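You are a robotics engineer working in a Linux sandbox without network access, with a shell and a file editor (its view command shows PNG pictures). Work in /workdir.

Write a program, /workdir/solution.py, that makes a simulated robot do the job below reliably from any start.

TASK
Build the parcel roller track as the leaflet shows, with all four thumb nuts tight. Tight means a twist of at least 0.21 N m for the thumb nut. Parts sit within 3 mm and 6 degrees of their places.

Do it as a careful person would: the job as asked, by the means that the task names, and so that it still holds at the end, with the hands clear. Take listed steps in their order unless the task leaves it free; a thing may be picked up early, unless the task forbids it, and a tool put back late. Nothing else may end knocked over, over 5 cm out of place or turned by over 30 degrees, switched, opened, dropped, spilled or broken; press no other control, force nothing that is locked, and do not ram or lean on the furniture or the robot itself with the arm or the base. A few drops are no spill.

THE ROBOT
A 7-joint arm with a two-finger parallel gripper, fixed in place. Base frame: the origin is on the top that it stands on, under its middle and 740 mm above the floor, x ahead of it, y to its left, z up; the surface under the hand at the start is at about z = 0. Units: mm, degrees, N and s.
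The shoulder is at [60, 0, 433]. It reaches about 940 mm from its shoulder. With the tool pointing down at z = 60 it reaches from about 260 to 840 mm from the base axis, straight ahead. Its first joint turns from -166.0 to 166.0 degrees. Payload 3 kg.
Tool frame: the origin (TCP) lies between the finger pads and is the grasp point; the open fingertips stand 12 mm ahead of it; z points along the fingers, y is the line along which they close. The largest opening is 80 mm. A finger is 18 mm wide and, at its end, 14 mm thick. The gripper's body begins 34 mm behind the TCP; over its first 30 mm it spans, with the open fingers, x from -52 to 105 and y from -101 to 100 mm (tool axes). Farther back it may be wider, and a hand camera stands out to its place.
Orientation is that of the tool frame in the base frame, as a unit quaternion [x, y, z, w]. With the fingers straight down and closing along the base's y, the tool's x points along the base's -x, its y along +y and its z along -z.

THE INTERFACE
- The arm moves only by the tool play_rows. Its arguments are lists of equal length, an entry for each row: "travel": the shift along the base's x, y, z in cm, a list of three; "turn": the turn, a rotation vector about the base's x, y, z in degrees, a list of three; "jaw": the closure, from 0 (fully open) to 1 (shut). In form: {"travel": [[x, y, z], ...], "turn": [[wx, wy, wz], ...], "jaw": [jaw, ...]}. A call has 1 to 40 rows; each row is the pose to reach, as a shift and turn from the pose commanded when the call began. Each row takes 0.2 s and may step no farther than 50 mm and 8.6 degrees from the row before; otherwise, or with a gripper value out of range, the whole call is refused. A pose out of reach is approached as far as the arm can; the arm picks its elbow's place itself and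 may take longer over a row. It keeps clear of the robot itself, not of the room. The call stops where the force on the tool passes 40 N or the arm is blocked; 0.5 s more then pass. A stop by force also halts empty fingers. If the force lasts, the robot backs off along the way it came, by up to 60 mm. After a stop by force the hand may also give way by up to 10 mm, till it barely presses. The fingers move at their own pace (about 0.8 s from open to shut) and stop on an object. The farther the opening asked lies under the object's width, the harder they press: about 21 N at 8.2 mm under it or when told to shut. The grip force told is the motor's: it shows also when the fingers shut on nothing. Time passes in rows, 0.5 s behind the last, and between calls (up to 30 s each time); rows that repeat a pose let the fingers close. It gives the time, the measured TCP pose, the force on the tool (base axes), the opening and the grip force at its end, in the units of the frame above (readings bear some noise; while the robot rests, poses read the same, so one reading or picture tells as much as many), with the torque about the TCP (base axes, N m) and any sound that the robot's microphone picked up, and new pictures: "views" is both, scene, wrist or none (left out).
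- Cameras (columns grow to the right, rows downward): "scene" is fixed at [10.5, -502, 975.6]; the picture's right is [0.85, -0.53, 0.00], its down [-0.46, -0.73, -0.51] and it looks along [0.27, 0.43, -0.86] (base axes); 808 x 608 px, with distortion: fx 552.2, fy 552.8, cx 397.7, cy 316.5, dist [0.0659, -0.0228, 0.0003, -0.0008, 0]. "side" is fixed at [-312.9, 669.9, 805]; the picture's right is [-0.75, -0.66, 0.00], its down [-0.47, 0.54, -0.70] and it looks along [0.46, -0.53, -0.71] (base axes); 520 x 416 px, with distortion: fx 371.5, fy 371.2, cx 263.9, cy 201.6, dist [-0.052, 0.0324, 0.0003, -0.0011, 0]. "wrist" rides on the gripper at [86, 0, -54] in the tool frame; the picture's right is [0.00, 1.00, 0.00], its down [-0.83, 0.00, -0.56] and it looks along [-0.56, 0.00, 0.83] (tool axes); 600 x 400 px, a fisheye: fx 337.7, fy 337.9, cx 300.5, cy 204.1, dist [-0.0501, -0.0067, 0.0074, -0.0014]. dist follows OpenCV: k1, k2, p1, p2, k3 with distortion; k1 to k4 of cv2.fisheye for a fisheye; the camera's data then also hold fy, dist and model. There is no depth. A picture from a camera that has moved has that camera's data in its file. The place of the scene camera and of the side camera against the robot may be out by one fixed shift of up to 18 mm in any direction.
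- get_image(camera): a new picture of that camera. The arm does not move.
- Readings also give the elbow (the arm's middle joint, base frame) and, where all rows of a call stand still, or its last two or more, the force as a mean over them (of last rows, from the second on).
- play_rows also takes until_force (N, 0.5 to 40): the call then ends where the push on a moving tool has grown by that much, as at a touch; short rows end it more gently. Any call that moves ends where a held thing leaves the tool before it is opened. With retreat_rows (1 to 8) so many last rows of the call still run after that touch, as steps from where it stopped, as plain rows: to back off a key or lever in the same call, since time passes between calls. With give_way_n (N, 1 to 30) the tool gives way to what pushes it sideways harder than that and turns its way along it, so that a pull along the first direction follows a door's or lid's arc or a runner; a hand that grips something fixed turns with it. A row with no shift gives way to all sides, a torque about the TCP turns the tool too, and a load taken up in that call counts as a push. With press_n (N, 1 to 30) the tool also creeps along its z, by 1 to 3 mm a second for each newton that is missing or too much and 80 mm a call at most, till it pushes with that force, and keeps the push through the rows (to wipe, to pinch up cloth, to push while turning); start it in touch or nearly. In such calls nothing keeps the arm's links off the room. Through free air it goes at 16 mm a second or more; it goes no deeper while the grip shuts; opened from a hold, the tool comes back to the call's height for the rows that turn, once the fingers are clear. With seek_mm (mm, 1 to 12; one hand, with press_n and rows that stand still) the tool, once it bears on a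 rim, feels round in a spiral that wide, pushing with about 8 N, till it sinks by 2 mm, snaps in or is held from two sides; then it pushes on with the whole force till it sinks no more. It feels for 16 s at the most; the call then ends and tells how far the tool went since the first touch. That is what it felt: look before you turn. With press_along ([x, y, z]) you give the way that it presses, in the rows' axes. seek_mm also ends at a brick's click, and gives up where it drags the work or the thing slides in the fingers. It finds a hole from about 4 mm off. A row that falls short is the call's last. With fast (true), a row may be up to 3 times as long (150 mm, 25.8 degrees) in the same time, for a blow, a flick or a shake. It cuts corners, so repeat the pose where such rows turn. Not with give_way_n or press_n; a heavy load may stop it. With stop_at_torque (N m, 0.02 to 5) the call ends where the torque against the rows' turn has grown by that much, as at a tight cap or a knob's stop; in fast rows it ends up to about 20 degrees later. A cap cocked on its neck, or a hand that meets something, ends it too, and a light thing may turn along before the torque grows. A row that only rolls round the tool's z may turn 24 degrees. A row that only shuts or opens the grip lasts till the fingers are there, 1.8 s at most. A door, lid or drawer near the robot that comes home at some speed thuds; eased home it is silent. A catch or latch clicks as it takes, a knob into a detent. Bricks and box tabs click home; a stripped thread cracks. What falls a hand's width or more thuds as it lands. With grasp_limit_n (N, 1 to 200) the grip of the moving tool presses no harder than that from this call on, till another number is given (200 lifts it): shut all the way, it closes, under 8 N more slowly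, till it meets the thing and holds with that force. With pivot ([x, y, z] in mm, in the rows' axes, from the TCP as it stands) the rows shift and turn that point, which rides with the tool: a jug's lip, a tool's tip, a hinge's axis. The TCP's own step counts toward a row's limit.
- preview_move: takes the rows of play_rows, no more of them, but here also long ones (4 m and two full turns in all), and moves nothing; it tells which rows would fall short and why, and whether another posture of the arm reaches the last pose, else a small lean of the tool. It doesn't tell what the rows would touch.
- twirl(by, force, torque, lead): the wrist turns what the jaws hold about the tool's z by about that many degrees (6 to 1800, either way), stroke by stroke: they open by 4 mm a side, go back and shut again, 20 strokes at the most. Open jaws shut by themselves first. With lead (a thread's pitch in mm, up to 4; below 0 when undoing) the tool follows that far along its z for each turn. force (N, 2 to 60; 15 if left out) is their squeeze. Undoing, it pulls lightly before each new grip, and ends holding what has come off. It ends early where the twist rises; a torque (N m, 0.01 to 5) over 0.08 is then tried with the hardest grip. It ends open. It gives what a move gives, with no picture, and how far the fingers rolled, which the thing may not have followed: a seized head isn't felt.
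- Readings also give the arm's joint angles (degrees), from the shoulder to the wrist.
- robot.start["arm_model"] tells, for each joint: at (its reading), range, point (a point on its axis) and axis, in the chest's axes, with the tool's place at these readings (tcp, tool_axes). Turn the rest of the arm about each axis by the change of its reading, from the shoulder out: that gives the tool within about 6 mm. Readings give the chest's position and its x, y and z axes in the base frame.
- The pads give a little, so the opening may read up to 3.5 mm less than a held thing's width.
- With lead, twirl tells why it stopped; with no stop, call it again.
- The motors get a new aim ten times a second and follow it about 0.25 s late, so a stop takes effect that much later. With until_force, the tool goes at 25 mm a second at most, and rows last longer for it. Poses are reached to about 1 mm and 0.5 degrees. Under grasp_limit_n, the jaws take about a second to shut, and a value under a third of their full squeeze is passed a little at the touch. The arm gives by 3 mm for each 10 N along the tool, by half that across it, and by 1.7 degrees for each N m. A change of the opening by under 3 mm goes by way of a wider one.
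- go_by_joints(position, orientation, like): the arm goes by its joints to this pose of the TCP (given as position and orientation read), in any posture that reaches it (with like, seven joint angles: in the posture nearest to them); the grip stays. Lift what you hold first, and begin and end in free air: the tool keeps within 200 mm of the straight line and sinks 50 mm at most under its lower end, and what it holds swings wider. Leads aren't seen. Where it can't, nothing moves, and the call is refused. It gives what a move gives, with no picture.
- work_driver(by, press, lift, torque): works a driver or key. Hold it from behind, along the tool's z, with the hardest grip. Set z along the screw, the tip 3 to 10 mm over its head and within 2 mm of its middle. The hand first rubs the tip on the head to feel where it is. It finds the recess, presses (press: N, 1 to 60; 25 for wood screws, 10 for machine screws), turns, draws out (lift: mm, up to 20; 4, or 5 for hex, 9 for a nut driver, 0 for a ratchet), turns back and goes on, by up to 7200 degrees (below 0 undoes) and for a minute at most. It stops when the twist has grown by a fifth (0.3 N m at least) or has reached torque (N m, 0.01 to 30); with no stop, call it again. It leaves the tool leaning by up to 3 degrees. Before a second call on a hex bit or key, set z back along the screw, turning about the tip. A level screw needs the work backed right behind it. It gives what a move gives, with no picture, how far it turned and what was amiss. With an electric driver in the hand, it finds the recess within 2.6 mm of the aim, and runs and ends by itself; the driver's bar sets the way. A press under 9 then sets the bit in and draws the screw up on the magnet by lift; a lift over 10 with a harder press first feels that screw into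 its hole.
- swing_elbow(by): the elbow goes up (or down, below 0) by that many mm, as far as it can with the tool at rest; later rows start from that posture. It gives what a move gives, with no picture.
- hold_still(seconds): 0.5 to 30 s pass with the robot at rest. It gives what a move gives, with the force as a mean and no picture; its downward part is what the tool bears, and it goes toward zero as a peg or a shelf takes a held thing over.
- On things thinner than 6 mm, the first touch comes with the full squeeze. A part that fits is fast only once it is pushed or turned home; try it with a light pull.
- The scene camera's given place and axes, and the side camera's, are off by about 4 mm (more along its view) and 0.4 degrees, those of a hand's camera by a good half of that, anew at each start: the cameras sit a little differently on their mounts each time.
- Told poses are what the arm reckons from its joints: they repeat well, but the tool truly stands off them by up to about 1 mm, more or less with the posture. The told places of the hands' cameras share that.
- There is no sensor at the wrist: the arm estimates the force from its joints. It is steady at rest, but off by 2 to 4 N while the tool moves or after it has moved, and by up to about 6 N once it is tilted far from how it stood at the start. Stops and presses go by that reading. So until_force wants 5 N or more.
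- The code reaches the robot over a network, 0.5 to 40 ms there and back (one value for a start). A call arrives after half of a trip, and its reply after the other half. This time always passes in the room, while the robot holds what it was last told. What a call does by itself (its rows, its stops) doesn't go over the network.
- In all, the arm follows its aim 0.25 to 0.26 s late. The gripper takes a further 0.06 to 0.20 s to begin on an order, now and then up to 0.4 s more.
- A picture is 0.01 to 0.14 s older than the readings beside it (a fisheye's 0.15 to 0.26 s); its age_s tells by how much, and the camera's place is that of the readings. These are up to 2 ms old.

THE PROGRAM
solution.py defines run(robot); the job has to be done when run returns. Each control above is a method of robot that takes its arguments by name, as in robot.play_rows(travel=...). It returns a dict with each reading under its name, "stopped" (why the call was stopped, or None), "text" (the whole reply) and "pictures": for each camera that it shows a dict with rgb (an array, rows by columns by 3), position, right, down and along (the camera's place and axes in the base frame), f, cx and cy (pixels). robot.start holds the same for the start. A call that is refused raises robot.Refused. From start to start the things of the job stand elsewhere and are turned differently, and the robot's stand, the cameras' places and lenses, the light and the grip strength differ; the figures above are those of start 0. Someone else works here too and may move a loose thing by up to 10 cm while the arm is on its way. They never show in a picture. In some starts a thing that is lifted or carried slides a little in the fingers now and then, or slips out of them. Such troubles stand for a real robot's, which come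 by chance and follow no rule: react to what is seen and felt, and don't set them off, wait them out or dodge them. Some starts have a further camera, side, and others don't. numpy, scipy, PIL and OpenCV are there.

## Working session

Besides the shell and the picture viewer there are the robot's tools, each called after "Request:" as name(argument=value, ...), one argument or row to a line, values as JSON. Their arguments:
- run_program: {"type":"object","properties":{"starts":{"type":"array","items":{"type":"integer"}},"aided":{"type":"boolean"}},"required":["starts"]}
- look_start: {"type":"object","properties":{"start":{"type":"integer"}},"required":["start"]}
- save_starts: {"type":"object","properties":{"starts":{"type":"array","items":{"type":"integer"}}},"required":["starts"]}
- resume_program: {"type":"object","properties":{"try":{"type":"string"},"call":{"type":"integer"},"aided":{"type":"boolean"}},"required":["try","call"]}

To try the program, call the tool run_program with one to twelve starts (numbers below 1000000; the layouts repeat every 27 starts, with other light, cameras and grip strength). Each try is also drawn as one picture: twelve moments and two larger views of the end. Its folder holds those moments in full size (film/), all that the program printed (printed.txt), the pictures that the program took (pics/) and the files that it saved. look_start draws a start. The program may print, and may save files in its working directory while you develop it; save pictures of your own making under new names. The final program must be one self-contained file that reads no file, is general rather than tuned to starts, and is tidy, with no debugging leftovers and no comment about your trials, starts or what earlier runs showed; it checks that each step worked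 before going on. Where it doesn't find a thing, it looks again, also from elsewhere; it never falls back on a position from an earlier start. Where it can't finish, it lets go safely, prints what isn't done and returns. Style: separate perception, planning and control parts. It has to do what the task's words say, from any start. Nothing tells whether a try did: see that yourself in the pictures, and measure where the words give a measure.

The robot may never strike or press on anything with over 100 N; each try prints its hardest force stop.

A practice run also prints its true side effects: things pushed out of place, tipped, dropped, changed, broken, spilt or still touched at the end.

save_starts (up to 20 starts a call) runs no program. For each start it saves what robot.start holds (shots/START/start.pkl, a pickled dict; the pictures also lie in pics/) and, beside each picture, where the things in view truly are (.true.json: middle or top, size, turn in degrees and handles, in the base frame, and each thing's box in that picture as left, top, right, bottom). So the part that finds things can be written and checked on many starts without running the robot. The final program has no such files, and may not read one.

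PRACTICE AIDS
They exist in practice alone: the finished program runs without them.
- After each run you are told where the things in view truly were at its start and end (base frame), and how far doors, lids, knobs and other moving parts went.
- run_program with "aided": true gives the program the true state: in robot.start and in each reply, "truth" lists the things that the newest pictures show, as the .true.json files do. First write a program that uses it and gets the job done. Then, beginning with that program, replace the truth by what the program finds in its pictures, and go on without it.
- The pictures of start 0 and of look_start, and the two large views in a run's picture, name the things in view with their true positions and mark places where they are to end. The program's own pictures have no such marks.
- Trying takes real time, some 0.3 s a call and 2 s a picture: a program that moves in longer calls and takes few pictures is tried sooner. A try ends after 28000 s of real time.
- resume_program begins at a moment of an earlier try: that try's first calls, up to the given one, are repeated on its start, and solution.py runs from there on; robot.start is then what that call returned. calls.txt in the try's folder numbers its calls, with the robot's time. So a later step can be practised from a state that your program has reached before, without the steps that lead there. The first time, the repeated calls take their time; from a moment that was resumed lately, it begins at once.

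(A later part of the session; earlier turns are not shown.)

```bash
cd /workdir/dev; cat src/45_parts.py src/50_kinematics.py src/55_paths.py src/58_lookouts.py
```

```text
# ======================================================================================
# Perception: the loose parts
# ======================================================================================

def part_template(kind, stance):
    """A part from above against each side of its surroundings."""
    half_length, half_width = stance.outline

    def round_template(x, y, yaw):
        radius, sector = np.hypot(x, y), np.round(np.arctan2(y, x) / np.pi * 3) % 6
        body = mean_over((radius > 5 * stance.is_round) & (radius < np.mean(stance.outline)))
        bore = 0.3 * stance.is_round * (body - mean_over(radius < 3.5))
        around = np.abs(radius - half_width - 6) < 3.5
        return [body + bore - mean_over(around & (sector == index)) for index in range(6)]

    def oblong_template(x, y, yaw):
        ends = oblong(np.abs(x) - half_length - 7, y, 5, half_width)
        quarter, beside = half_length / 2, half_width + 6
        return [mean_over(oblong(x - end * quarter, y, quarter, half_width))
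                - 0.85 * mean_over(oblong(x - end * quarter, y - side * beside, quarter, 4))
                - 0.15 * mean_over(ends) for end in (-1, 1) for side in (-1, 1)]

    return round_template if kind.is_ring else oblong_template


def weakest(scores):
    return 0.85 * np.min(scores, axis=0) + 0.15 * np.mean(scores, axis=0)


def guesses(kind, stance, area, half, views, cover):
    """The places in an area that look most like a part from above, the likeliest first."""
    reach = np.hypot(*stance.outline) + 14
    level = raised(area, np.mean(stance.heights) + kind.half[2] / 2)
    chart = Chart(level, half, np.clip(reach / 35, 1.5, 3.5))
    layer, seen = chart.mosaic(views, kind.look, cover)
    if not seen.any():
        return []
    _, nearest_seen = ndimage.distance_transform_edt(~seen, return_indices=True)
    layer = layer[tuple(nearest_seen)]
    yaws = [0] if kind.is_ring else np.arange(0, 180, 400 / reach)
    matches = chart.matches(layer, part_template(kind, stance), reach, yaws, 150, 12, weakest)
    return [raised(where, -kind.half[2] / 2) for score, where in matches if score > 0.12]


def overlaps(part, solids):
    """Whether much of a part lies in the solids or right under them."""
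    points = apply(part.where, part.model.skin * (1, 1, 0))
    points = points + np.outer((0, 7, 14), (0, 0, 1))[:, None]
    return np.mean(np.min([solid.distance(points) for solid in solids], axis=(0, 1)) < 3) > 0.3


def leeway(stance, shift, rise, sway):
    """The range of a part's six shifts and turns, if its outline is known to within shift."""
    turn = 0 if stance.is_round else np.degrees(shift / max(stance.outline[0] - 12, 18))
    to_part = np.abs(stance.turn[:3, :3].T)
    return np.r_[to_part @ (shift, shift, rise), to_part @ (*np.multiply(stance.sway, sway), turn)]


def likeness(part, views, cover):
    """How much a part's skin has the look of its kind."""
    points, shares = apply(part.where, part.model.skin * (1, 1, abs(part.where[2, 2]))), [0.0]
    reach = 15 * part.model.is_ring
    patch = Chart(pose(), (1.3 * reach,) * 2, 1.3).points
    for view in views:
        shares += [part.model.look(view.colours(view.project(point + patch)))[reach, reach]
                   for point in points[view.shows(points, cover)]]
    return float(np.mean(shares))


def examine(part, views, cover, rise):
    """The part as the views show it, near a rough pose whose height may be off by rise."""
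    kind, stance = part.model, part.stance

    def improved(best, start, extent):
        found = fit(kind, scan(kind, start, views, extent, cover), views,
                    np.minimum(leeway(stance, 5, rise / 2, 1), 5), cover)
        is_better = found.support > best.support and found.where[2, 3] > stance.heights[0] - 4
        return found if is_better else best

    best = Fit(part.where, 0.0, None)
    best = improved(best, part.where, leeway(stance, 7, rise, max(stance.sway) > 8))
    if kind.is_bar:
        best = improved(best, part.where, leeway(stance, 3, 0, 0))
        best = improved(best, best.where, (45, 0, 0, 0, 0, 0))
    else:
        stretch = 1 if kind.is_ring else (2, 0.7, 1, 1, 1, 0.6)
        best = improved(best, part.where, leeway(stance, 12, 0, 0) * stretch)
    best = improved(best, best.where, leeway(stance, 2.5, rise / 2, 0.7))
    part = Part(kind, best.where, stance)
    part.support = best.support * (likeness(part, views, cover) > 0.22)
    return part


def views_of(part, views, cover):
    """The views that show a part's ends best."""
    chosen = [view for end in part.model.ends for view in best_views(
        views, part.where @ pose(end), 3 if part.model.is_ring else 2, cover)]
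    return [view for view in views if view in chosen]


def distinct(parts):
    """The parts, best first, without those that lie where a better one does."""
    kept = []
    for part in sorted(parts, key=lambda part: -part.support):
        if not any(overlaps(part, other.solids) for other in kept):
            kept.append(part)
    return kept


def best_reading(kind, stance, where, views, cover, rise):
    """The part that fits the views best in a stance, near a place where it was seen from above."""
    turns = (0, 45, 90, 135) if kind.is_ring and not stance.is_round else (0,)
    parts = [Part(kind, where @ pose(yaw=turn) @ stance.turn, stance) for turn in turns]
    return best_of(examine(part, views, cover, rise) for part in parts)


def recognise(part, views, cover):
    """A part as close views show it; a ring may lie otherwise than it seemed to from afar."""
    kind, found = part.model, examine(part, views, cover, 5)
    for stance in kind.stances if kind.is_ring else ():
        low, high = stance.heights
        if stance is not part.stance and low - 8 < part.where[2, 3] < high + 6:
            other = best_reading(kind, stance, pose(part.where[:3, 3]), views, cover, 5)
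            found = other if other.support > found.support + 0.04 else found
    return found


def find_parts(kind, count, area, half, views, cover, known):
    """Up to count parts of a kind in an area of the table, other than the known solids."""
    found, sure = [], []
    for stance in kind.stances:
        tries = count - len(sure) + 5
        for where in guesses(kind, stance, area, half, views, cover):
            if overlaps(Part(kind, where), known + solids_of(sure)):
                continue
            hiding = cover + [solid for solid in known
                              if solid.distance(where[:3, 3]) < kind.half[0] + 30]
            chosen = views_of(Part(kind, where), views, hiding)
            part = best_reading(kind, stance, where, chosen, hiding, np.ptp(stance.heights) / 2)
            if part.support > 0.8 * kind.sure and not overlaps(part, known):
                found = distinct(found + [part])
            sure, tries = [part for part in found if part.support > kind.sure], tries - 1
            if len(sure) == count:
                return sure
            if tries == 0:
                break
    return found[:count]


def fit_held(load, view):
    """The pose in the tool's axes of a part that may have shifted or swung between the fingers."""
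    kind, expected = load.model, view.tool @ load.where
    lengthwise, roll = (0 if kind.is_bar else 1), (0 if kind.is_roller else 0.3)
    prior = (lengthwise, 0.3, 1, roll, 1, 0 if kind.is_ring else 0.3)
    found = fit(kind, expected, [view], prior)
    slid, swung = (9 * lengthwise, 0, 0, 0, 0, 0), (7 * lengthwise, 0, 7, 0, 14, 0)
    askew = np.multiply((0, 2, 0, 0, 0, 2.5), kind.is_roller)
    for _ in range(2):
        for extent, margin in ((slid, 0.02), (askew, 0.03), (swung, 0.05)):
            other = fit(kind, scan(kind, expected, [view], extent), [view], prior)
            found = other if other.support > found.support + margin else found
        expected = found.where
    return Part(kind, inverse(view.tool) @ found.where, support=found.support)


def fit_seated(kind, seat, views, cover):
    """A part that should be at its seat, but may have stuck above it."""
    height = 14 if kind.is_ring else 5
    prior = (1, 1, 2, 0, 0, 0) if kind.is_ring else (1, 1, 2, 0 if kind.is_roller else 2, 1.5, 0.5)
    near = fit(kind, seat, views, prior, cover)
    extent = (0, 0, height, 0, 0 if kind.is_ring else np.degrees(height / kind.half[0]), 0)
    far = fit(kind, scan(kind, raised(seat, height), views, extent, cover), views, prior, cover)
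    found = far if far.support > near.support + 0.02 else near
    part = Part(kind, found.where, kind.stances[0])
    part.support = found.support * (likeness(part, views, cover) > (0.3 if kind.tint else -np.inf))
    return part


# ======================================================================================
# Planning: the arm's postures and paths
# ======================================================================================

SHOULDER = np.array([60.0, 0.0, 433.0])
LINKS = ((0, 0, 0), (0, 0, -90), (0, 316, 90), (82.5, 0, 90), (-82.5, 384, -90), (0, 0, 90),
         (88, 0, 90))
JOINT_SIGN = np.array([1, 1, 1, -1, 1, -1, 1])
JOINT_ZERO = np.array([0, 0, 0, 0, 0, 180, 0])
JOINT_RANGE = np.array([[-164, 164], [-99, 99], [-164, 164], [6, 174], [-164, 164], [-33, 179],
                        [-209, 119]])
WRIST_TO_TOOL = pose((0, 0, 207), yaw=180)


def sphere_row(start, end, radius, count):
    return np.c_[np.linspace(start, end, count), np.full(count, radius)]


LINK_SPHERES = (
    (2, sphere_row((0, 0, -200), (0, 0, -70), 64, 3)),
    (3, sphere_row((0, 0, -55), (0, 0, 55), 64, 3)),
    (4, sphere_row((0, 0, -300), (0, 0, -220), 62, 2)),
    (4, sphere_row((0, 65, -170), (0, 85, -60), 38, 3)),
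    (4, sphere_row((0, 75, 0), (0, 0, 0), 55, 2)),
    (6, sphere_row((0, 0, -35), (0, 0, 70), 50, 4)),
    (6, sphere_row((20, 35, 84), (45, 45, 84), 28, 2)),
)
HAND_SPHERES = np.vstack([
    sphere_row((0, -82, -53), (0, 82, -53), 22, 9),
    sphere_row((0, -76, -78), (0, 76, -78), 30, 5),
    [(90, 0, -60, 22), (60, 0, -80, 14), (-40, 0, -56, 18), (-40, 0, -76, 18)],
])
OWN_BASE = [
    Box.spanning((-200, 152), (-130, 178), (66, 102)),
    Rod.upright(105, (0, 66)),
    Rod.upright(78, (100, 300), SHOULDER[:2]),
    Rod.upright(66, (300, 433), SHOULDER[:2]),
    Box.spanning((-95, 60), (-95, 95), (100, 225)),
    Rod.upright(45, (100, 1500), (-155, 130)),
]


def link_frames(joints):
    """The frames of the seven links and the tool, for postures along the first axis."""
    angles = np.radians(np.atleast_2d(joints) * JOINT_SIGN + JOINT_ZERO)
    frame, frames = pose(SHOULDER), []
    for (offset, rise, tilt), angle in zip(LINKS, angles.T):
        turn = np.tile(pose((0, 0, rise)), (len(angle), 1, 1))
        turn[:, 0, 0] = turn[:, 1, 1] = np.cos(angle)
        turn[:, 1, 0], turn[:, 0, 1] = np.sin(angle), -np.sin(angle)
        frame = frame @ pose((offset, 0, 0), roll=tilt) @ turn
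        frames.append(frame)
    return frames + [frame @ WRIST_TO_TOOL]


def postures(tool, margin=3.0):
    """The joint angles that reach a tool pose, sampled along the arm's free self-motion."""
    def dot(first, second):
        return (first * second).sum(axis=-1)

    last = tool @ inverse(WRIST_TO_TOOL)
    q7 = np.radians(np.arange(JOINT_RANGE[6, 0], JOINT_RANGE[6, 1], 1.5))
    q7, branch = np.tile(q7, 2), np.repeat([-1, 1], len(q7))
    x6 = np.outer(np.cos(q7), last[:3, 0]) - np.outer(np.sin(q7), last[:3, 1])
    y6 = np.tile(-last[:3, 2], (len(q7), 1))
    z6 = np.cross(x6, y6)
    reach = last[:3, 3] - LINKS[6][0] * x6 - SHOULDER
    upper, fore, offset = LINKS[2][1], LINKS[4][1], LINKS[3][0]
    bones = np.hypot([upper, fore], offset)
    with np.errstate(invalid="ignore"):
        bend = np.arccos((dot(reach, reach) - bones @ bones) / (2 * bones.prod()))
        q4 = -bend - np.arctan2(offset, [upper, fore]).sum()
        along = fore - offset * np.sin(q4) + upper * np.cos(q4)
        q6 = (np.arctan2(dot(reach, x6), dot(reach, y6))
              + branch * np.arccos(along / np.hypot(dot(reach, x6), dot(reach, y6))))
        z5 = np.sin(q6)[:, None] * x6 + np.cos(q6)[:, None] * y6
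        x5 = np.cos(q6)[:, None] * x6 - np.sin(q6)[:, None] * y6
        x4 = -unit(reach - along[:, None] * z5)
        z4 = np.cross(x4, z5)
        q5 = np.arctan2(-dot(x5, z4), dot(x5, x4))
        z3 = np.sin(q4)[:, None] * x4 + np.cos(q4)[:, None] * z5
        x3 = np.cos(q4)[:, None] * x4 - np.sin(q4)[:, None] * z5
        found = []
        for side in (1, -1):
            q1 = np.arctan2(side * z3[:, 1], side * z3[:, 0])
            z2 = np.c_[-np.sin(q1), np.cos(q1), np.zeros(len(q1))]
            q3 = np.arctan2(dot(x3, z2), dot(x3, np.cross(z2, z3)))
            found.append(np.c_[q1, side * np.arccos(z3[:, 2]), q3, q4, q5, q6, q7])
        joints = (np.degrees(np.vstack(found)) - JOINT_ZERO) * JOINT_SIGN
        middle = JOINT_RANGE.mean(axis=1)
        joints = middle + wrapped(joints - middle)
        return joints[limit_room(joints) >= margin]


def within_reach(tool):
    """A quick test that rules out most of the poses that are too far away."""
    flange = inverse(tool @ inverse(WRIST_TO_TOOL))
    x, y, z = apply(flange, SHOULDER)
    return np.hypot(np.hypot(x, y) - LINKS[6][0], z) < 719


def limit_room(joints):
    """How far the postures are from their nearest joint limit."""
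    return np.minimum(joints - JOINT_RANGE[:, 0], JOINT_RANGE[:, 1] - joints).min(axis=-1)


def carried(frames, spheres):
    return np.einsum("nij,sj->nsi", frames[:, :3, :3], spheres[:, :3]) + frames[:, None, :3, 3]


def arm_spheres(frames, hand=HAND_SPHERES):
    """Centres and radii of spheres that cover the arm from the upper arm to the hand."""
    groups = LINK_SPHERES + ((7, hand),)
    return (np.concatenate([carried(frames[link], spheres) for link, spheres in groups], axis=1),
            np.concatenate([spheres[:, 3] for _, spheres in groups]))


def own_gap(frames, hand=HAND_SPHERES):
    """How far the wrist and the hand stay from the robot's base, shoulder and upper arm."""
    centres, radii = arm_spheres(frames, hand)
    trunk = np.vstack([sphere_row((0, 0, -60), (0, 0, 60), 64, 3), [(0, -110, 0, 62)]])
    outer, outer_radii = centres[:, 11:], radii[11:]
    between = length(outer[:, :, None] - carried(frames[1], trunk)[:, None])
    return np.minimum((between - outer_radii[:, None] - trunk[:, 3]).min(axis=(1, 2)),
                      gap(OWN_BASE, outer, outer_radii))


OWN_BERTH = 28.0  # go_by_joints wants about this much room between the hand and the robot
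FINGER_SPHERES = np.vstack([
    np.vstack([(x * 7.5, 1.5, 10.5, 1.5), (x * 7.5, 12.5, 10.5, 1.5), (x * 6, 7, 7, 3),
               sphere_row((x * 6, 11.3, 0), (x * 6, 23.6, -30), 3, 7)]) for x in (-1, 0, 1)])


def outline_spheres(kind, where):
    """Centres and radii of a row of spheres that covers a part."""
    girth = max(kind.half[1:])
    reach = max(kind.half[0] - girth, 0)
    row = sphere_row(*apply(where, [(-reach, 0, 0), (reach, 0, 0)]), girth, 1 + int(reach / 12))
    return row[:, :3], row[:, 3]


def hand_spheres(opening, load=None):
    """Spheres on the hand, its fingers and a load (a part in the tool's axes)."""
    finger = FINGER_SPHERES + (0, opening / 2, 0, 0)
    spheres = [HAND_SPHERES, finger, finger * (1, -1, 1, 1)]
    if load is not None:
        spheres.append(np.column_stack(outline_spheres(load.model, load.where)))
    return np.vstack(spheres)


def arm_gap(frames, solids):
    """How far the links from the upper arm to the wrist stay from the solids."""
    return gap(solids, *arm_spheres(frames, HAND_SPHERES[:0]))


def shortfall(value, wanted):
    return np.maximum(wanted - value, 0)


def strain(joints):
    """A cost for postures near joint limits, stretched out, or with elbow or wrist swung aside."""
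    return (np.abs(joints[:, 2]) / 30 + np.abs(joints[:, 4]) / 60
            + shortfall(joints[:, 1], -20) / 20 + shortfall(joints[:, 3], 60) / 10
            + shortfall(limit_room(joints), 15) / 3)


def crowding(ways, opening, solids, racks):
    """For each of some series of tool poses, a cost for the hand's nearness to things.

    The fingers may go between the pegs of the racks, but the hand's body stays above them.
    """
    ways, hand = np.asarray(ways), hand_spheres(opening)
    centres = carried(ways.reshape(-1, 4, 4), hand).reshape(*ways.shape[:2], -1, 3)
    heights = np.where(np.arange(len(hand)) < len(HAND_SPHERES), Racks.PEGS, Racks.PLATE)
    distances = [racks.distance(centres, heights)] + [
        solid.distance(centres) for solid in solids
        if solid.distance(ways[:, -1, :3, 3]).min() < 190]
    gaps = (np.array(distances) - hand[:, 3]).min(axis=(2, 3)).T
    return np.where((gaps > -4).all(axis=1),
                    length(shortfall(gaps, 6)) / 2 + 5 * length(shortfall(gaps, 0)), np.inf)


def easy_postures(tool, hand, solids, berth=OWN_BERTH):
    """The postures that reach a tool pose with room to spare, and a cost for each."""
    joints = postures(tool)[::2]
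    frames = link_frames(joints)
    own, room = own_gap(frames, hand), arm_gap(frames, solids)
    costs = strain(joints) + shortfall(own, 25) / 5 + shortfall(room, 40) / 8
    usable = (own > berth) & (room > 12)
    return joints[usable], costs[usable]


def best_stance(tool, hand, solids, onward=None):
    """The cost and the posture of the easiest way to a tool pose, and on to some easy postures."""
    joints, costs = easy_postures(tool, hand, solids)
    if len(joints) and onward is not None:
        jumps = np.abs(joints[:, None] - onward[0]).max(axis=-1)
        costs = (costs + onward[1][jumps.argmin(axis=1)]
                 + np.where(jumps.min(axis=1) < 36, jumps.min(axis=1) / 15, np.inf)) / 2
    return (costs.min(), joints[costs.argmin()]) if np.isfinite(costs).any() else (np.inf, None)


def clearances(joints, hand, solids):
    frames = link_frames(joints)
    return gap(solids, *arm_spheres(frames, hand)), own_gap(frames, hand)


def leg_is_free(start, end, hand, solids, berth):
    """Whether a straight move of the joints keeps clear of the solids and of the robot itself."""
    count = 3 + int(np.abs(end - start)[:4].max() / 2 + np.abs(end - start)[4:].max() / 6)
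    return all(gaps.min() > min(wanted, gaps[0], gaps[-1]) - 2 for wanted, gaps in zip(
        (berth, OWN_BERTH), clearances(np.linspace(start, end, count), hand, solids)))


def nearest_postures(tools, joints):
    """For each of the tool poses that can be reached, the posture most like a given one."""
    options = [postures(tool, 6) for tool in tools]
    return [found[length(found - joints).argmin()] for found in options if len(found)]


def way_out(joints, hand, solids):
    """Postures that lead step by step from a tight place into the open."""
    shifts = 45 * unit(np.array(list(itertools.product((-1, 0, 1), (-1, 0, 1), (0, 1)))))
    chain = []
    for _ in range(6):
        tools = [shifted(link_frames(joints)[-1][0], shift) for shift in shifts]
        options = np.array([joints] + nearest_postures(tools, joints))
        frames = link_frames(options)
        gaps = [gap([solid], *arm_spheres(frames, hand)) for solid in solids]
        tightness = np.exp(-np.array(gaps + [own_gap(frames, hand)]) / 30).sum(axis=0)
        joints = options[(tightness + length(options - joints) / 600).argmin()]
        chain.append(joints)
    return chain


HIGH_BENDS = ((-20, 0, 157, 0, 44), (-3, 0, 139, 0, 44), (-13, 0, 138, 0, 55))


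def detours(start, goal):
    """Postures that may serve as way points: over both ends, and high up between them."""
    found, bearings = [], []
    for joints in (start, goal):
        tool = link_frames(joints)[-1][0]
        outward = (tool[:3, 3] - SHOULDER) * (1, 1, 0)
        bearings.append(heading(outward))
        inward = unit(outward) * np.clip(400 - length(outward), -130, 130)
        found += nearest_postures([shifted(tool, shift) for shift in (
            (0, 0, 90), inward * 0.5 + (0, 0, 30), inward + (0, 0, 110))], joints)
    for bearing, share in itertools.product((*bearings, np.mean(bearings)), (0, 0.5, 1)):
        roll = np.clip(start[6] + share * (goal[6] - start[6]), *(JOINT_RANGE[6] + (10, -10)))
        found += [np.array([bearing, *bends, roll]) for bends in HIGH_BENDS]
    for near, far in ((start, goal), (goal, start)):
        for share in (0.33, 0.66):
            found.append(np.array([near[0], -5, near[2] / 2, 150, near[4] * share, 15,
                                   np.clip(near[6] * share + far[6] * (1 - share), -195, 105)]))
    return found


def shortest_route(nodes, hand, solids, barred, berth):
    """The shortest free chain of postures from the first node to the second, leg by leg."""
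    room, own = clearances(np.array(nodes), hand, solids)
    usable = {1, *np.flatnonzero((room > berth) & (own > OWN_BERTH))}
    weights = np.array([1.5, 1.5, 1, 1, 0.5, 0.5, 0.3])
    queue, reached = [(0.0, 0.0, (0,))], set()
    while queue:
        _, spent, chain = heapq.heappop(queue)
        last, leg = chain[-1], [nodes[index] for index in chain[-2:]]
        if last in reached or (last and (any(np.allclose(other, leg, atol=8) for other in barred)
                                         or not leg_is_free(*leg, hand, solids, berth))):
            continue
        if last == 1:
            return [(nodes[first], nodes[second]) for first, second in zip(chain, chain[1:])]
        reached.add(last)
        for index in usable - reached:
            cost = spent + 15 + length((nodes[index] - nodes[last]) * weights)
            heapq.heappush(queue, (cost + length((nodes[1] - nodes[index]) * weights), cost,
                                   chain + (index,)))
    return []


def plan_route(start, goal, hand, solids, barred=()):
    """The legs of a free route that has none of the barred ones; there may be none."""
    route = shortest_route([start, goal] + detours(start, goal), hand, solids, barred, 28)
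    if route:
        return route
    out, back = way_out(start, hand, solids), way_out(goal, hand, solids)
    nodes = [start, goal] + out + back + detours(out[-1], back[-1])
    return (shortest_route(nodes, hand, solids, barred, 28)
            or shortest_route(nodes, hand, solids, barred, 14))


# ======================================================================================
# Planning: where to look from
# ======================================================================================

def lookout(bearing, radius, height, pitch):
    return pose(SHOULDER * (1, 1, 0), bearing) @ pose((radius, 0, height), pitch=pitch) @ DOWN


def first_lookouts(offset=0.0):
    """High poses near the robot, which are safe before anything is known of the room."""
    return [lookout(bearing + offset, 380, 330, 15) for bearing in (90, 45, 0, -45, -90)]


def plan_survey(room, camera, views, count, hand):
    """Postures for further pictures, which show best what the views have shown least."""
    cells = Chart(room.table, TABLE_HALF, 40).points.reshape(-1, 3)

    def merit(view):
        return view.shows(cells, room.cover) * (view.sharpness(cells) / 0.27) ** 4

    seen = sum(merit(view) for view in views)
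    tools = [lookout(*place) for place in itertools.product(
        range(-120, 121, 15), range(340, 741, 80), (240,), (10, 32))]
    tools = [tool for tool in tools if all(apart(tool, view.tool) > 20 for view in views)]
    merits = np.array([merit(camera.from_pose(tool)) for tool in tools])
    chosen = []
    while len(chosen) < count and merits.any():
        best = np.log((seen + merits + 0.08) / (seen + 0.08)).sum(axis=1).argmax()
        if gap(room.furniture, carried(tools[best][None], hand), hand[:, 3])[0] > 30:
            effort, joints = best_stance(tools[best], hand, room.furniture)
            if effort < 4:
                chosen.append(joints)
                seen = seen + merits[best]
        merits[best] = 0
    return sorted(chosen, key=lambda joints: joints[0])


def plan_look(scene, target, distance, hand, yaws=range(0, 360, 30), other_eye=None,
              axis=np.zeros(3)):
    """The cost and the posture of an easy way for the camera to see a point.

    It keeps away from another camera place; a distance along a part's axis doesn't count for that.
    """
    bearing, airspace, options = heading(target - SHOULDER), scene.airspace(), []
    for lean, yaw, stretch in itertools.product((0, -15, 15, -30, 30, -45), yaws, (1, 1.25, 1.6)):
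        aim = apply(CAMERA_MOUNT, np.array([0, -0.2, 0.98]) * distance * stretch)
        tool = pose(target, bearing, lean) @ pose(yaw=yaw - bearing) @ DOWN @ pose(-aim)
        eye = apply(tool, CAMERA_MOUNT[:3, 3])
        sight = unit(eye - target)
        cost = 6 * (stretch - 1) + shortfall(sight[2], 0.92) * 12 + abs(lean) / 30
        if other_eye is not None:
            parallax = sight - unit(other_eye - target)
            cost += shortfall(length(parallax - parallax @ axis * axis), 0.5) * 10
        options.append((cost, tool, eye))
    best = np.inf, None
    for cost, tool, eye in sorted(options, key=lambda option: option[0]):
        if cost + 0.7 >= best[0]:
            break
        if (gap(airspace, carried(tool[None], hand), hand[:, 3])[0] > 14
                and not hidden(scene.room.cover, eye, target[None])[0]):
            effort, joints = best_stance(tool, hand, airspace)
            best = min(best, (cost + effort, joints), key=lambda option: option[0])
    return best


def plan_frame_looks(scene, hand):
    """Postures that show the whole frame, if possible from its two long sides."""
    middle, yaw = apply(scene.frame, (0, 0, 30)), heading(scene.frame[:3, 0])
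    looks = [plan_look(scene, middle, 235, hand, yaw + side + np.array([0, -20, 20]))
             for side in (90, -90)]
    return [joints for _, joints in looks if joints is not None]
```

```bash
cd /workdir/dev; cat src/60_plans.py src/70_arm.py
```

```text
# ======================================================================================
# Planning: the order of the work, and the grips
# ======================================================================================

BACK_OFF, LIFT_OFF = 55.0, 25.0
LEAST_EFFORT, REGRIP_COST = 0.7, 25.0
STUD_SHOULDER, NUT_SEAT, NUT_OPENING = 70.0, 83.5, 35.0


@dataclass(eq=False)
class Step:
    """A part's place in the frame's axes.

    On its way down the part can catch at the ledges, and it may be let go at any of the drops;
    both are heights above its seat. It then stays within play of the seat. Each attempt to put
    it in aims at the next of the shifts along its length.
    """
    kind: Kind
    seat: np.ndarray
    ledges: tuple
    drops: tuple
    play: float = 3.5
    shifts: tuple = (0, 0, 0)


def leaflet_steps():
    def on_studs(kind, z, drops, places):
        ledges = [ledge + kind.half[2] - z for ledge in (STUD_TOP, STUD_SHOULDER)]
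        shifts = (0, 0, 3, -3, 6, -6) if kind.is_bar else (0, 0, 0)
        return [Step(kind, pose((*at, z)), ledges, drops, shifts=shifts) for at in places]

    rollers = [STEEL_ROLLER] * 4 + [BRAKE_ROLLER, STEEL_ROLLER, BRAKE_ROLLER]
    rails = [(0, -78), (0, 78)]
    return ([Step(rollers[slot], pose((NOTCHES[slot], 0, 34), 90), (10,), (4, 17.5),
                  play=4, shifts=(0, 0, 4, -4)) for slot in (0, 2, 4, 6, 1, 3, 5)]
            + [Step(END_STOP, pose((NOTCHES[-1], 0, 55), 90), (10,), (2,), play=3)]
            + on_studs(KEEPER_BAR, 42, (14, 22, 27, 36), rails)
            + on_studs(SPACER, 54, (2, 12, 22, 32), STUDS)
            + on_studs(GUIDE_RAIL, 70, (1, 8, 13), rails)
            + [Step(THUMB_NUT, pose((*at, NUT_SEAT)), (14,), (8,), play=11) for at in STUDS])


@dataclass
class Errand:
    """A short stroke of the tool along a way; the arm begins it at hover, in the posture joints.

    A pick names its part, the part's pose in the closed fingers and its width between them.
    A delivery has the part's seat and the height above it at which it is let go. At a nut, the
    wrist has room to turn to and fro by stroke.
    """
    cost: float = np.inf
    way: list = None
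    hover: np.ndarray = None
    joints: np.ndarray = None
    opening: float = 0.0
    part: Part = None
    held: np.ndarray = None
    width: float = 0.0
    seat: np.ndarray = None
    drop: float = 0.0
    stroke: float = 0.0

    @property
    def tool(self):
        return self.way[-1]


def cheapest(*errands):
    return min(errands, key=lambda errand: errand.cost)


def backed_off(tool, by):
    return shifted(tool, -by * tool[:3, 2])


def tilt(tool):
    return float(np.degrees(np.arccos(np.clip(-tool[2, 2], -1, 1))))


def reaching_way(tool):
    backed = [backed_off(tool, by) for by in (BACK_OFF, 25, 10, 0)]
    return [raised(backed[0], LIFT_OFF)] + backed


def sinking_way(tool, height):
    return [raised(tool, share * height) for share in (1, 0.6, 0.3, 0.12, 0)]


def hovers(tool):
    """Poses from which to reach a pose; those beside it keep more room from the robot's base."""
    outward = unit((tool[:3, 3] - SHOULDER) * (1, 1, 0))
    if apart(tool, pose(SHOULDER)) > 300:
        return [tool]
    return [tool] + [shifted(tool, away * outward + (0, 0, 25)) for away in (25, 60)]


def staged(errand, hand, scene):
    """The errand with its first posture filled in, and with what that posture costs."""
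    onward = easy_postures(errand.tool, hand, scene.airspace(20), -1)
    cost = errand.cost + 12 * sum(are_close(errand.tool, tool, 12, 9) for tool in scene.failed)
    best = Errand()
    for extra, hover in enumerate(hovers(errand.way[0]) if len(onward[0]) else ()):
        effort, joints = best_stance(hover, hand, scene.airspace(), onward)
        option = replace(errand, cost=cost + extra + effort, hover=hover, joints=joints)
        best = cheapest(best, option)
    return best


def easiest(errands, opening, obstacles, scene, load=None, bound=np.inf):
    """The best of some errands, if it costs less than bound."""
    best, hand = Errand(), hand_spheres(opening, load)
    errands = sorted(errands, key=lambda errand: errand.cost)
    while errands and errands[0].cost + LEAST_EFFORT < min(bound, best.cost):
        some, errands = errands[:40], errands[40:]
        costs = crowding([errand.way for errand in some], opening, obstacles, scene.racks)
        for errand, cost in zip(some, costs):
            errand.cost, errand.opening = errand.cost + cost, opening
        for errand in sorted(some, key=lambda errand: errand.cost):
            if errand.cost + LEAST_EFFORT < min(bound, best.cost):
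                best = cheapest(best, staged(errand, hand, scene))
    return best


def approach_opening(kind, skew=np.eye(4)):
    """How far the fingers open to pass a part, which may lie askew or off-centre between them."""
    slant = np.arccos(skew[1, 1])
    spare = 2.5 if skew[1, 3] else 6 if kind.is_roller or kind.is_bar else 9
    return (kind.width + 20 * np.sin(slant)) / np.cos(slant) + spare


def turning_cost(scene, part, turned):
    """A cost for turning a part by the closing fingers; a roller needs room to swing."""
    if not part.model.is_roller or are_close(part.where, turned, 3, 1):
        return 0.0
    centres, radii = outline_spheres(part.model, turned)
    if gap(scene.obstacles(part)[1:], centres, radii) < 0:
        return np.inf
    return 12.0 * (scene.racks.margin(centres).min() < radii[0])


def plan_pick(scene, part, grip, skew, bound):
    """The easiest way to take a part with a grip (the tool's pose in the part's axes)."""
    kind, errands = part.model, []
    for end in (1, -1):
        middle = pose((end * grip[0, 3], 0, 0))
        turned = part.where @ middle @ skew @ inverse(middle)
        cost = turning_cost(scene, part, turned)
        tools = [turned @ twin @ grip for twin in kind.twins if twin[0, 0] * end > 0]
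        errands += [Errand(cost + tilt(tool) / 12, reaching_way(tool)) for tool in tools
                    if cost < bound and tilt(tool) < 57 and within_reach(tool)]
    pick = easiest(errands, approach_opening(kind, skew), scene.obstacles(part), scene, bound=bound)
    return replace(pick, part=part, held=inverse(grip), width=kind.width)


def plan_place(scene, step, held):
    """The stroke that brings a held part (its pose in the tool's axes) down to its seat."""
    errands = []
    height = STUD_TOP + 22 + step.kind.half[2] - step.seat[2, 3]
    for twin, drop in itertools.product(step.kind.twins, step.drops):
        seated = scene.frame @ step.seat @ twin @ inverse(held)
        if twin[2, 2] > 0.999 and tilt(seated) < 50:
            way = sinking_way(raised(seated, drop), height - drop)
            cost = (drop - step.drops[0]) / 10
            errands.append(Errand(cost, way, seat=step.seat @ twin, drop=drop))
    return easiest(errands, step.kind.width + 4, scene.obstacles(), scene, Part(step.kind, held))


def grips(kind):
    """The (cost, grip, skew) of each way to hold a part, the plainest first.

    A roller that is held by its far half shows the camera neither of its ends, which costs more.
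    """
    skews = [(0, np.eye(4))]
    skews += [(4 + 3 * (index // 2), skew) for index, skew in enumerate(kind.skews)]
    found = []
    for slide, pitch, rise, (extra, skew) in itertools.product(
            kind.slides, kind.pitches, kind.rises, skews):
        cost = (abs(slide) / (4 if kind.is_roller and slide > 0 else 8) + abs(pitch) / 15
                + (rise - kind.rises[0]) ** 2 / 3.5 + extra)
        found.append((cost, pose((slide, 0, rise), pitch=pitch) @ DOWN, skew))
    return sorted(found, key=lambda option: option[0])


def plan_transfer(scene, parts, step):
    """The easiest pick of one of the parts, if possible with a grip that suits the seat too."""
    best, placing = Errand(), {}
    for cost, grip, skew in grips(step.kind) if parts else ():
        least = cost + min(min(placing.values(), default=0), 8)
        if least + 1.5 >= best.cost:
            break
        pick = Errand()
        for part in parts:
            bound = min(pick.cost, best.cost - least)
            pick = cheapest(pick, plan_pick(scene, part, grip, skew, bound))
        if pick.part:
            if grip.tobytes() not in placing:
                placing[grip.tobytes()] = min(plan_place(scene, step, pick.held).cost, REGRIP_COST)
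            best = cheapest(best, replace(pick, cost=pick.cost + cost + placing[grip.tobytes()]))
    return best


def turn_between(first, second, share=1.0):
    """The least turn, or a share of it, that takes one direction to another."""
    axis = np.cross(first, second)
    angle = np.degrees(np.arctan2(length(axis), first @ second))
    return twist(np.r_[0, 0, 0, unit(axis) * share * angle])


def rest_height(kind, turned):
    """How high a part's middle is when it touches the table in some orientation."""
    points = np.vstack([solid.edges(inverse(turned)[:3, 2] * -1000, 3)[0] for solid in kind.solids])
    return -(points @ turned[2, :3]).min()


def free_places(scene, kind):
    """Some poses on the bare table, within easy reach, with room for a part and the fingers."""
    cells = Chart(scene.room.table, np.subtract(TABLE_HALF, 50), 12).points.reshape(-1, 3)
    things = scene.things() + OWN_BASE + scene.room.furniture
    is_clear = gap(things, cells[:, None] + (0, 0, 30), 0) > 42
    free = cells[is_clear & (scene.racks.margin(cells) > 40)]
    spots = free[np.argsort(np.abs(length(free - SHOULDER * (1, 1, 0)) - 470))][::3]
    places, index = [], spatial.cKDTree(free)
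    for yaw in range(0, 360, 15 if kind.is_bar else 30):
        body = apply(pose(yaw=yaw), np.vstack([kind.skin, kind.ends * 1.07]) * (1, 1, 0))
        fitting = spots[index.query(spots[:, None] + body)[0].max(axis=1) < 9]
        places += [pose(spot, yaw) for spot in fitting[:120:8]]
    return places


def run_out(room, place):
    """How far a roller could roll from a place before it reached an edge of the table."""
    local = inverse(room.table) @ place
    return float(((TABLE_HALF - np.abs(local[:2, 3])) / (np.abs(local[:2, 1]) + 1e-3)).min())


def plan_set_down(scene, load, opening):
    """The stroke that leaves a held part on the bare table, as upright as the hand allows."""
    kind, errands, places = load.model, [], free_places(scene, load.model)
    upright = inverse(load.where)
    for slant in np.arange(0, min(kind.righting, tilt(upright)) + 1, 9):
        lean = turn_between(upright[:3, 2], DOWN[:3, 2], slant / max(tilt(upright), 1))
        height = rest_height(kind, lean)
        for place, drop in itertools.product(places, (0, 10, 20, 32) if slant else (0, 6)):
            tool = raised(place, height + drop) @ lean @ upright
            risk = kind.is_roller * shortfall(run_out(scene.room, place), 300) / 50
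            errands.append(Errand(slant / 8 + drop / 4 + risk, sinking_way(tool, 85)))
    return easiest(errands, opening, scene.obstacles(), scene, load)


def plan_rescue(scene, part):
    """The pick for a part that has to be laid down elsewhere before it can go to its seat."""
    kind, options = part.model, []
    edgewise = [twin @ pose(roll=roll) for twin in kind.twins for roll in (90, -90) if kind.is_bar]
    for twin in [*kind.twins, *edgewise]:
        where = part.where @ twin
        if abs(where[2, 1]) > (0.7 if kind.is_bar else 0.1) or (kind.is_roller and where[2, 2] < 0):
            continue
        level = pose(where[:3, 3], heading(where[:3, 1]) - 90)
        middle = pose(where[:3, 3])
        squared = middle @ turn_between(where[:3, 1], level[:3, 1]) @ inverse(middle) @ part.where
        width = 2 * np.abs(twin[:3, 1]) @ kind.half if kind.is_bar else kind.width
        rises = (np.abs(twin[:3, 2]) @ kind.half + 2 if kind.is_bar else kind.rises[0], 4)
        leans = (0, 15, -15, 28, -28, 38, 47, 55)
        for slide, lean, rise in itertools.product(kind.slides, leans, rises):
            tool = level @ pose((slide, 0, max(rise, 14.5 - where[2, 3])), pitch=lean) @ DOWN
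            held = inverse(tool) @ squared
            if kind is not THUMB_NUT and held[2, 2] > 0:
                held = held @ pose(roll=180)
            cost = abs(slide) / 8 + abs(lean) / 12 + tilt(inverse(held)) / 6 + (rise < rises[0])
            options.append(Errand(cost, reaching_way(tool), part=part, held=held, width=width))
    return easiest(options, approach_opening(kind), scene.obstacles(part), scene)


def plan_fetch(scene, parts, step):
    pick = plan_transfer(scene, parts, step)
    return pick if pick.part else cheapest(pick, *[plan_rescue(scene, part) for part in parts])


def plan_next(scene, todo):
    """The next step and the loose part for it.

    The rollers may go in in any order. A part that lies on the frame or against it goes first,
    before the work hems it in.
    """
    block, choices = FRAME_BLOCK.moved(scene.frame), {}
    for step in todo:
        if step.kind is todo[0].kind or step.kind.is_roller:
            parts = [part for part in scene.loose if part.model is step.kind]
            choices.setdefault(step.kind, (step, parts))
    for limit in (65, np.inf):
        for step, parts in choices.values():
            near = [part for part in parts if block.distance(part.where[:3, 3]) < limit]
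            pick = plan_fetch(scene, near, step)
            if pick.part:
                return step, pick.part
    return todo[0], next(iter(choices[todo[0].kind][1]), None)


def plan_exit(scene, pick, load):
    """The poses by which a gripped part leaves its place without meeting the robot or the room."""
    on_studs = FRAME_BLOCK.moved(scene.frame).distance(pick.tool[:3, 3]) < 10
    lifted = raised(pick.tool, STUD_TOP + 30 - pick.tool[2, 3] if on_studs else LIFT_OFF)
    spheres = hand_spheres(pick.width, load)[len(hand_spheres(0)):]
    ways = []
    for slide in (0, 30, -30, 60, -60, 90, -90) if load.model.is_bar else (0,):
        shift = unit((pick.tool @ load.where)[:3, 0] * (1, 1, 0)) * slide
        way = [lifted, shifted(lifted, shift), shifted(pick.hover, shift)]
        between = np.linspace(way[1], way[2], 6)[3:]
        room = gap(OWN_BASE + scene.room.furniture, carried(between, spheres), spheres[:, 3]).min()
        ways.append((abs(slide) / 30 + shortfall(room, 25) / 4, way if slide else way[::2]))
    return min(ways, key=lambda way: way[0])[1]


def plan_spin(scene, nut):
    """The errand that sets the fingers round a nut, and a stroke that the wrist has room for."""
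    hand, best, errands = hand_spheres(NUT_OPENING), Errand(), []
    middle = nut[:3, 3] + (0, 0, THUMB_NUT.rises[0])
    tools = np.array([pose(middle, yaw) @ DOWN for yaw in range(0, 360, 5)])
    spheres = carried(tools, hand), hand[:, 3]
    room = np.minimum(gap(OWN_BASE, *spheres), gap(scene.room.furniture, *spheres) - 6)
    for index, stroke in itertools.product(range(len(tools)), (120, 90, 60, 30)):
        least = room.take(index + np.arange(-stroke // 10, stroke // 10 + 1), mode="wrap").min()
        if least > 0 and (stroke == 30 or index % 3 == 0):
            cost, way = 240 / stroke + shortfall(least, 14) / 2, sinking_way(tools[index], 40)
            errands.append(Errand(cost, way, opening=NUT_OPENING, stroke=stroke))
    for errand in sorted(errands, key=lambda errand: errand.cost):
        if errand.cost + LEAST_EFFORT < best.cost:
            errand = staged(errand, hand, scene)
            if (errand.hover is not None
                    and np.abs(errand.joints[6] - JOINT_RANGE[6]).min() > errand.stroke / 2 + 15):
                best = cheapest(best, errand)
    return best


def plan_pull(scene):
    """If a stud is too near the robot's plate for the fingers: the stud beside it, and a shift."""
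    plate, seats = OWN_BASE[0], [scene.frame @ pose((*stud, NUT_SEAT)) for stud in STUDS]
    gaps = [plate.distance(seat[:3, 3]) for seat in seats]
    nearest = seats[int(np.argmin(gaps))]
    if min(gaps) > 40:
        return None
    away = unit((plate.distance(nearest[:3, 3] + np.eye(3)) - min(gaps)) * (1, 1, 0))
    return sorted(seats, key=lambda seat: apart(seat, nearest))[1], away * min(54 - min(gaps), 35)


# ======================================================================================
# Control: the arm
# ======================================================================================

class Loss(Trouble):
    """A part is no longer in the fingers, and has to be looked for."""

    def __init__(self, part, how):
        super().__init__(f"the {part.model.name} {how}")
        self.part = part


class Arm:
    """Moves the robot and keeps its latest readings; load is the held part in the tool's axes."""

    def __init__(self, robot):
        self.robot, self.calibration, self.load, self.held_at = robot, None, None, 0.0
        self.note(robot.start)
        self.jaw = 1 - self.opening / 80

    def note(self, reply):
        self.tool = pose(reply["position"])
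        self.tool[:3, :3] = Rotation.from_quat(reply["orientation"]).as_matrix()
        self.joints, self.opening = np.array(reply["joint angles"], float), reply["finger_gap"]
        self.last = reply  # DEBUG
        if reply.get("stopped") and "torque grew" not in reply["stopped"]:  # DEBUG
            print("   stop:", reply["stopped"][:110], self.tool[:3, 3].round(1))  # DEBUG
        if self.load and self.opening < max(self.held_at - 8, 1.5):
            lost, self.load = self.carried_part(), None
            raise Loss(lost, "slipped out of the fingers")
        return reply

    def carried_part(self):
        return Part(self.load.model, self.tool @ self.load.where, self.load.model.stances[0])

    def carried_solids(self):
        return self.carried_part().solids if self.load else []

    def rows(self, shifts, turns=None, **options):
        turns = np.zeros(np.shape(shifts)) if turns is None else turns
        return self.note(self.robot.play_rows(
            travel=(np.asarray(shifts) / 10).tolist(), turn=np.asarray(turns).tolist(),
            jaw=[self.jaw] * len(shifts), **options))

    def move(self, goal, step=25.0, **guards):
        """Moves the tool straight to a pose, and tells whether nothing stopped it."""
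        shift, turn = goal[:3, 3] - self.tool[:3, 3], rotation_vector(goal @ inverse(self.tool))
        count = int(np.clip(np.ceil(max(length(shift) / step, length(turn) / 8)), 1, 38))
        shares = np.minimum(np.arange(1, count + 2) / count, 1)[:, None]
        return not self.rows(shares * shift, shares * turn, **guards)["stopped"]

    def error(self, goal):
        return float(length(goal[:3, 3] - self.tool[:3, 3]))

    def settle(self, goal, within):
        """Works off the small error that a move leaves."""
        for _ in range(2):
            turn = length(rotation_vector(goal @ inverse(self.tool)))
            if self.error(goal) > within or turn > within / 2:
                self.move(goal)

    def lift(self, goal):
        """Moves the tool up to a pose; a load that holds it back is let go."""
        if not self.move(goal, 14):
            part = self.load and self.carried_part()
            self.grip(self.opening + 6)
            self.move(backed_off(self.tool, 20), 5)
            raise Loss(part, "does not come free") if part else Trouble("the hand is caught")

    def rise(self, height):
        """Lifts the tool straight up to a height."""
        if self.tool[2, 3] < height - 1:
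            self.lift(raised(self.tool, height - self.tool[2, 3]))

    def wiggle(self, depth, radius):
        """Sinks in small circles, so that a held part finds its way past an edge."""
        rows = np.arange(1, 19)
        radii = radius * np.minimum(np.minimum(rows, 18 - rows) / 2, 1)
        angles = rows * np.pi / 3
        shifts = np.c_[radii * np.cos(angles), radii * np.sin(angles), -depth * rows / 18]
        self.rows(np.vstack([shifts, shifts[-1]]), until_force=18)

    def roll(self, by, push=0.0, **guards):
        """Rolls the tool about its z after a small push along it; tells if nothing stopped it."""
        axis = self.tool[:3, 2]
        angles = np.r_[np.linspace(0, by, 2 + int(abs(by) / 23)), by]
        shifts = np.tile(push * axis, (len(angles), 1))
        return not self.rows(shifts, np.outer(angles, axis), **guards)["stopped"]

    def grip(self, opening):
        self.load = None
        self.jaw = float(np.clip(1 - opening / 80, 0, 1))
        self.rows(np.zeros((1, 3)))

    def look(self):
        reply = self.rows(np.zeros((1, 3)), views="wrist")
        view = View(reply["pictures"]["wrist"], self.tool, self.opening)
        return self.calibration.correct(view) if self.calibration else view

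    def swing(self, joints):
        tool = link_frames(joints)[-1][0]
        if self.note(self.robot.go_by_joints(
                position=tool[:3, 3].tolist(), like=joints.tolist(),
                orientation=Rotation.from_matrix(tool[:3, :3]).as_quat().tolist()))["stopped"]:
            self.rows(np.zeros((2, 3)))
            raise Trouble("the arm was stopped on its way")

    def travel(self, goal, solids):
        """Brings the arm to a posture along a free route, and tells whether there was one."""
        hand, barred = hand_spheres(self.opening, self.load), []
        strides = np.array([45, 35, 45, 35, 40, 35, 70]) * (1 if self.load else 1.6)
        while len(barred) < 5:
            route = plan_route(self.joints, goal, hand, solids, barred)
            try:
                for start, end in route:
                    count = 1 + int(np.abs((end - start) / strides).max())
                    for joints in np.linspace(start, end, count + 1)[1:]:
                        self.swing(joints)
                return bool(route)
            except self.robot.Refused:
                print("   refused", self.joints.round(), joints.round())  # DEBUG
                barred.append((self.joints, end))
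        return False
```

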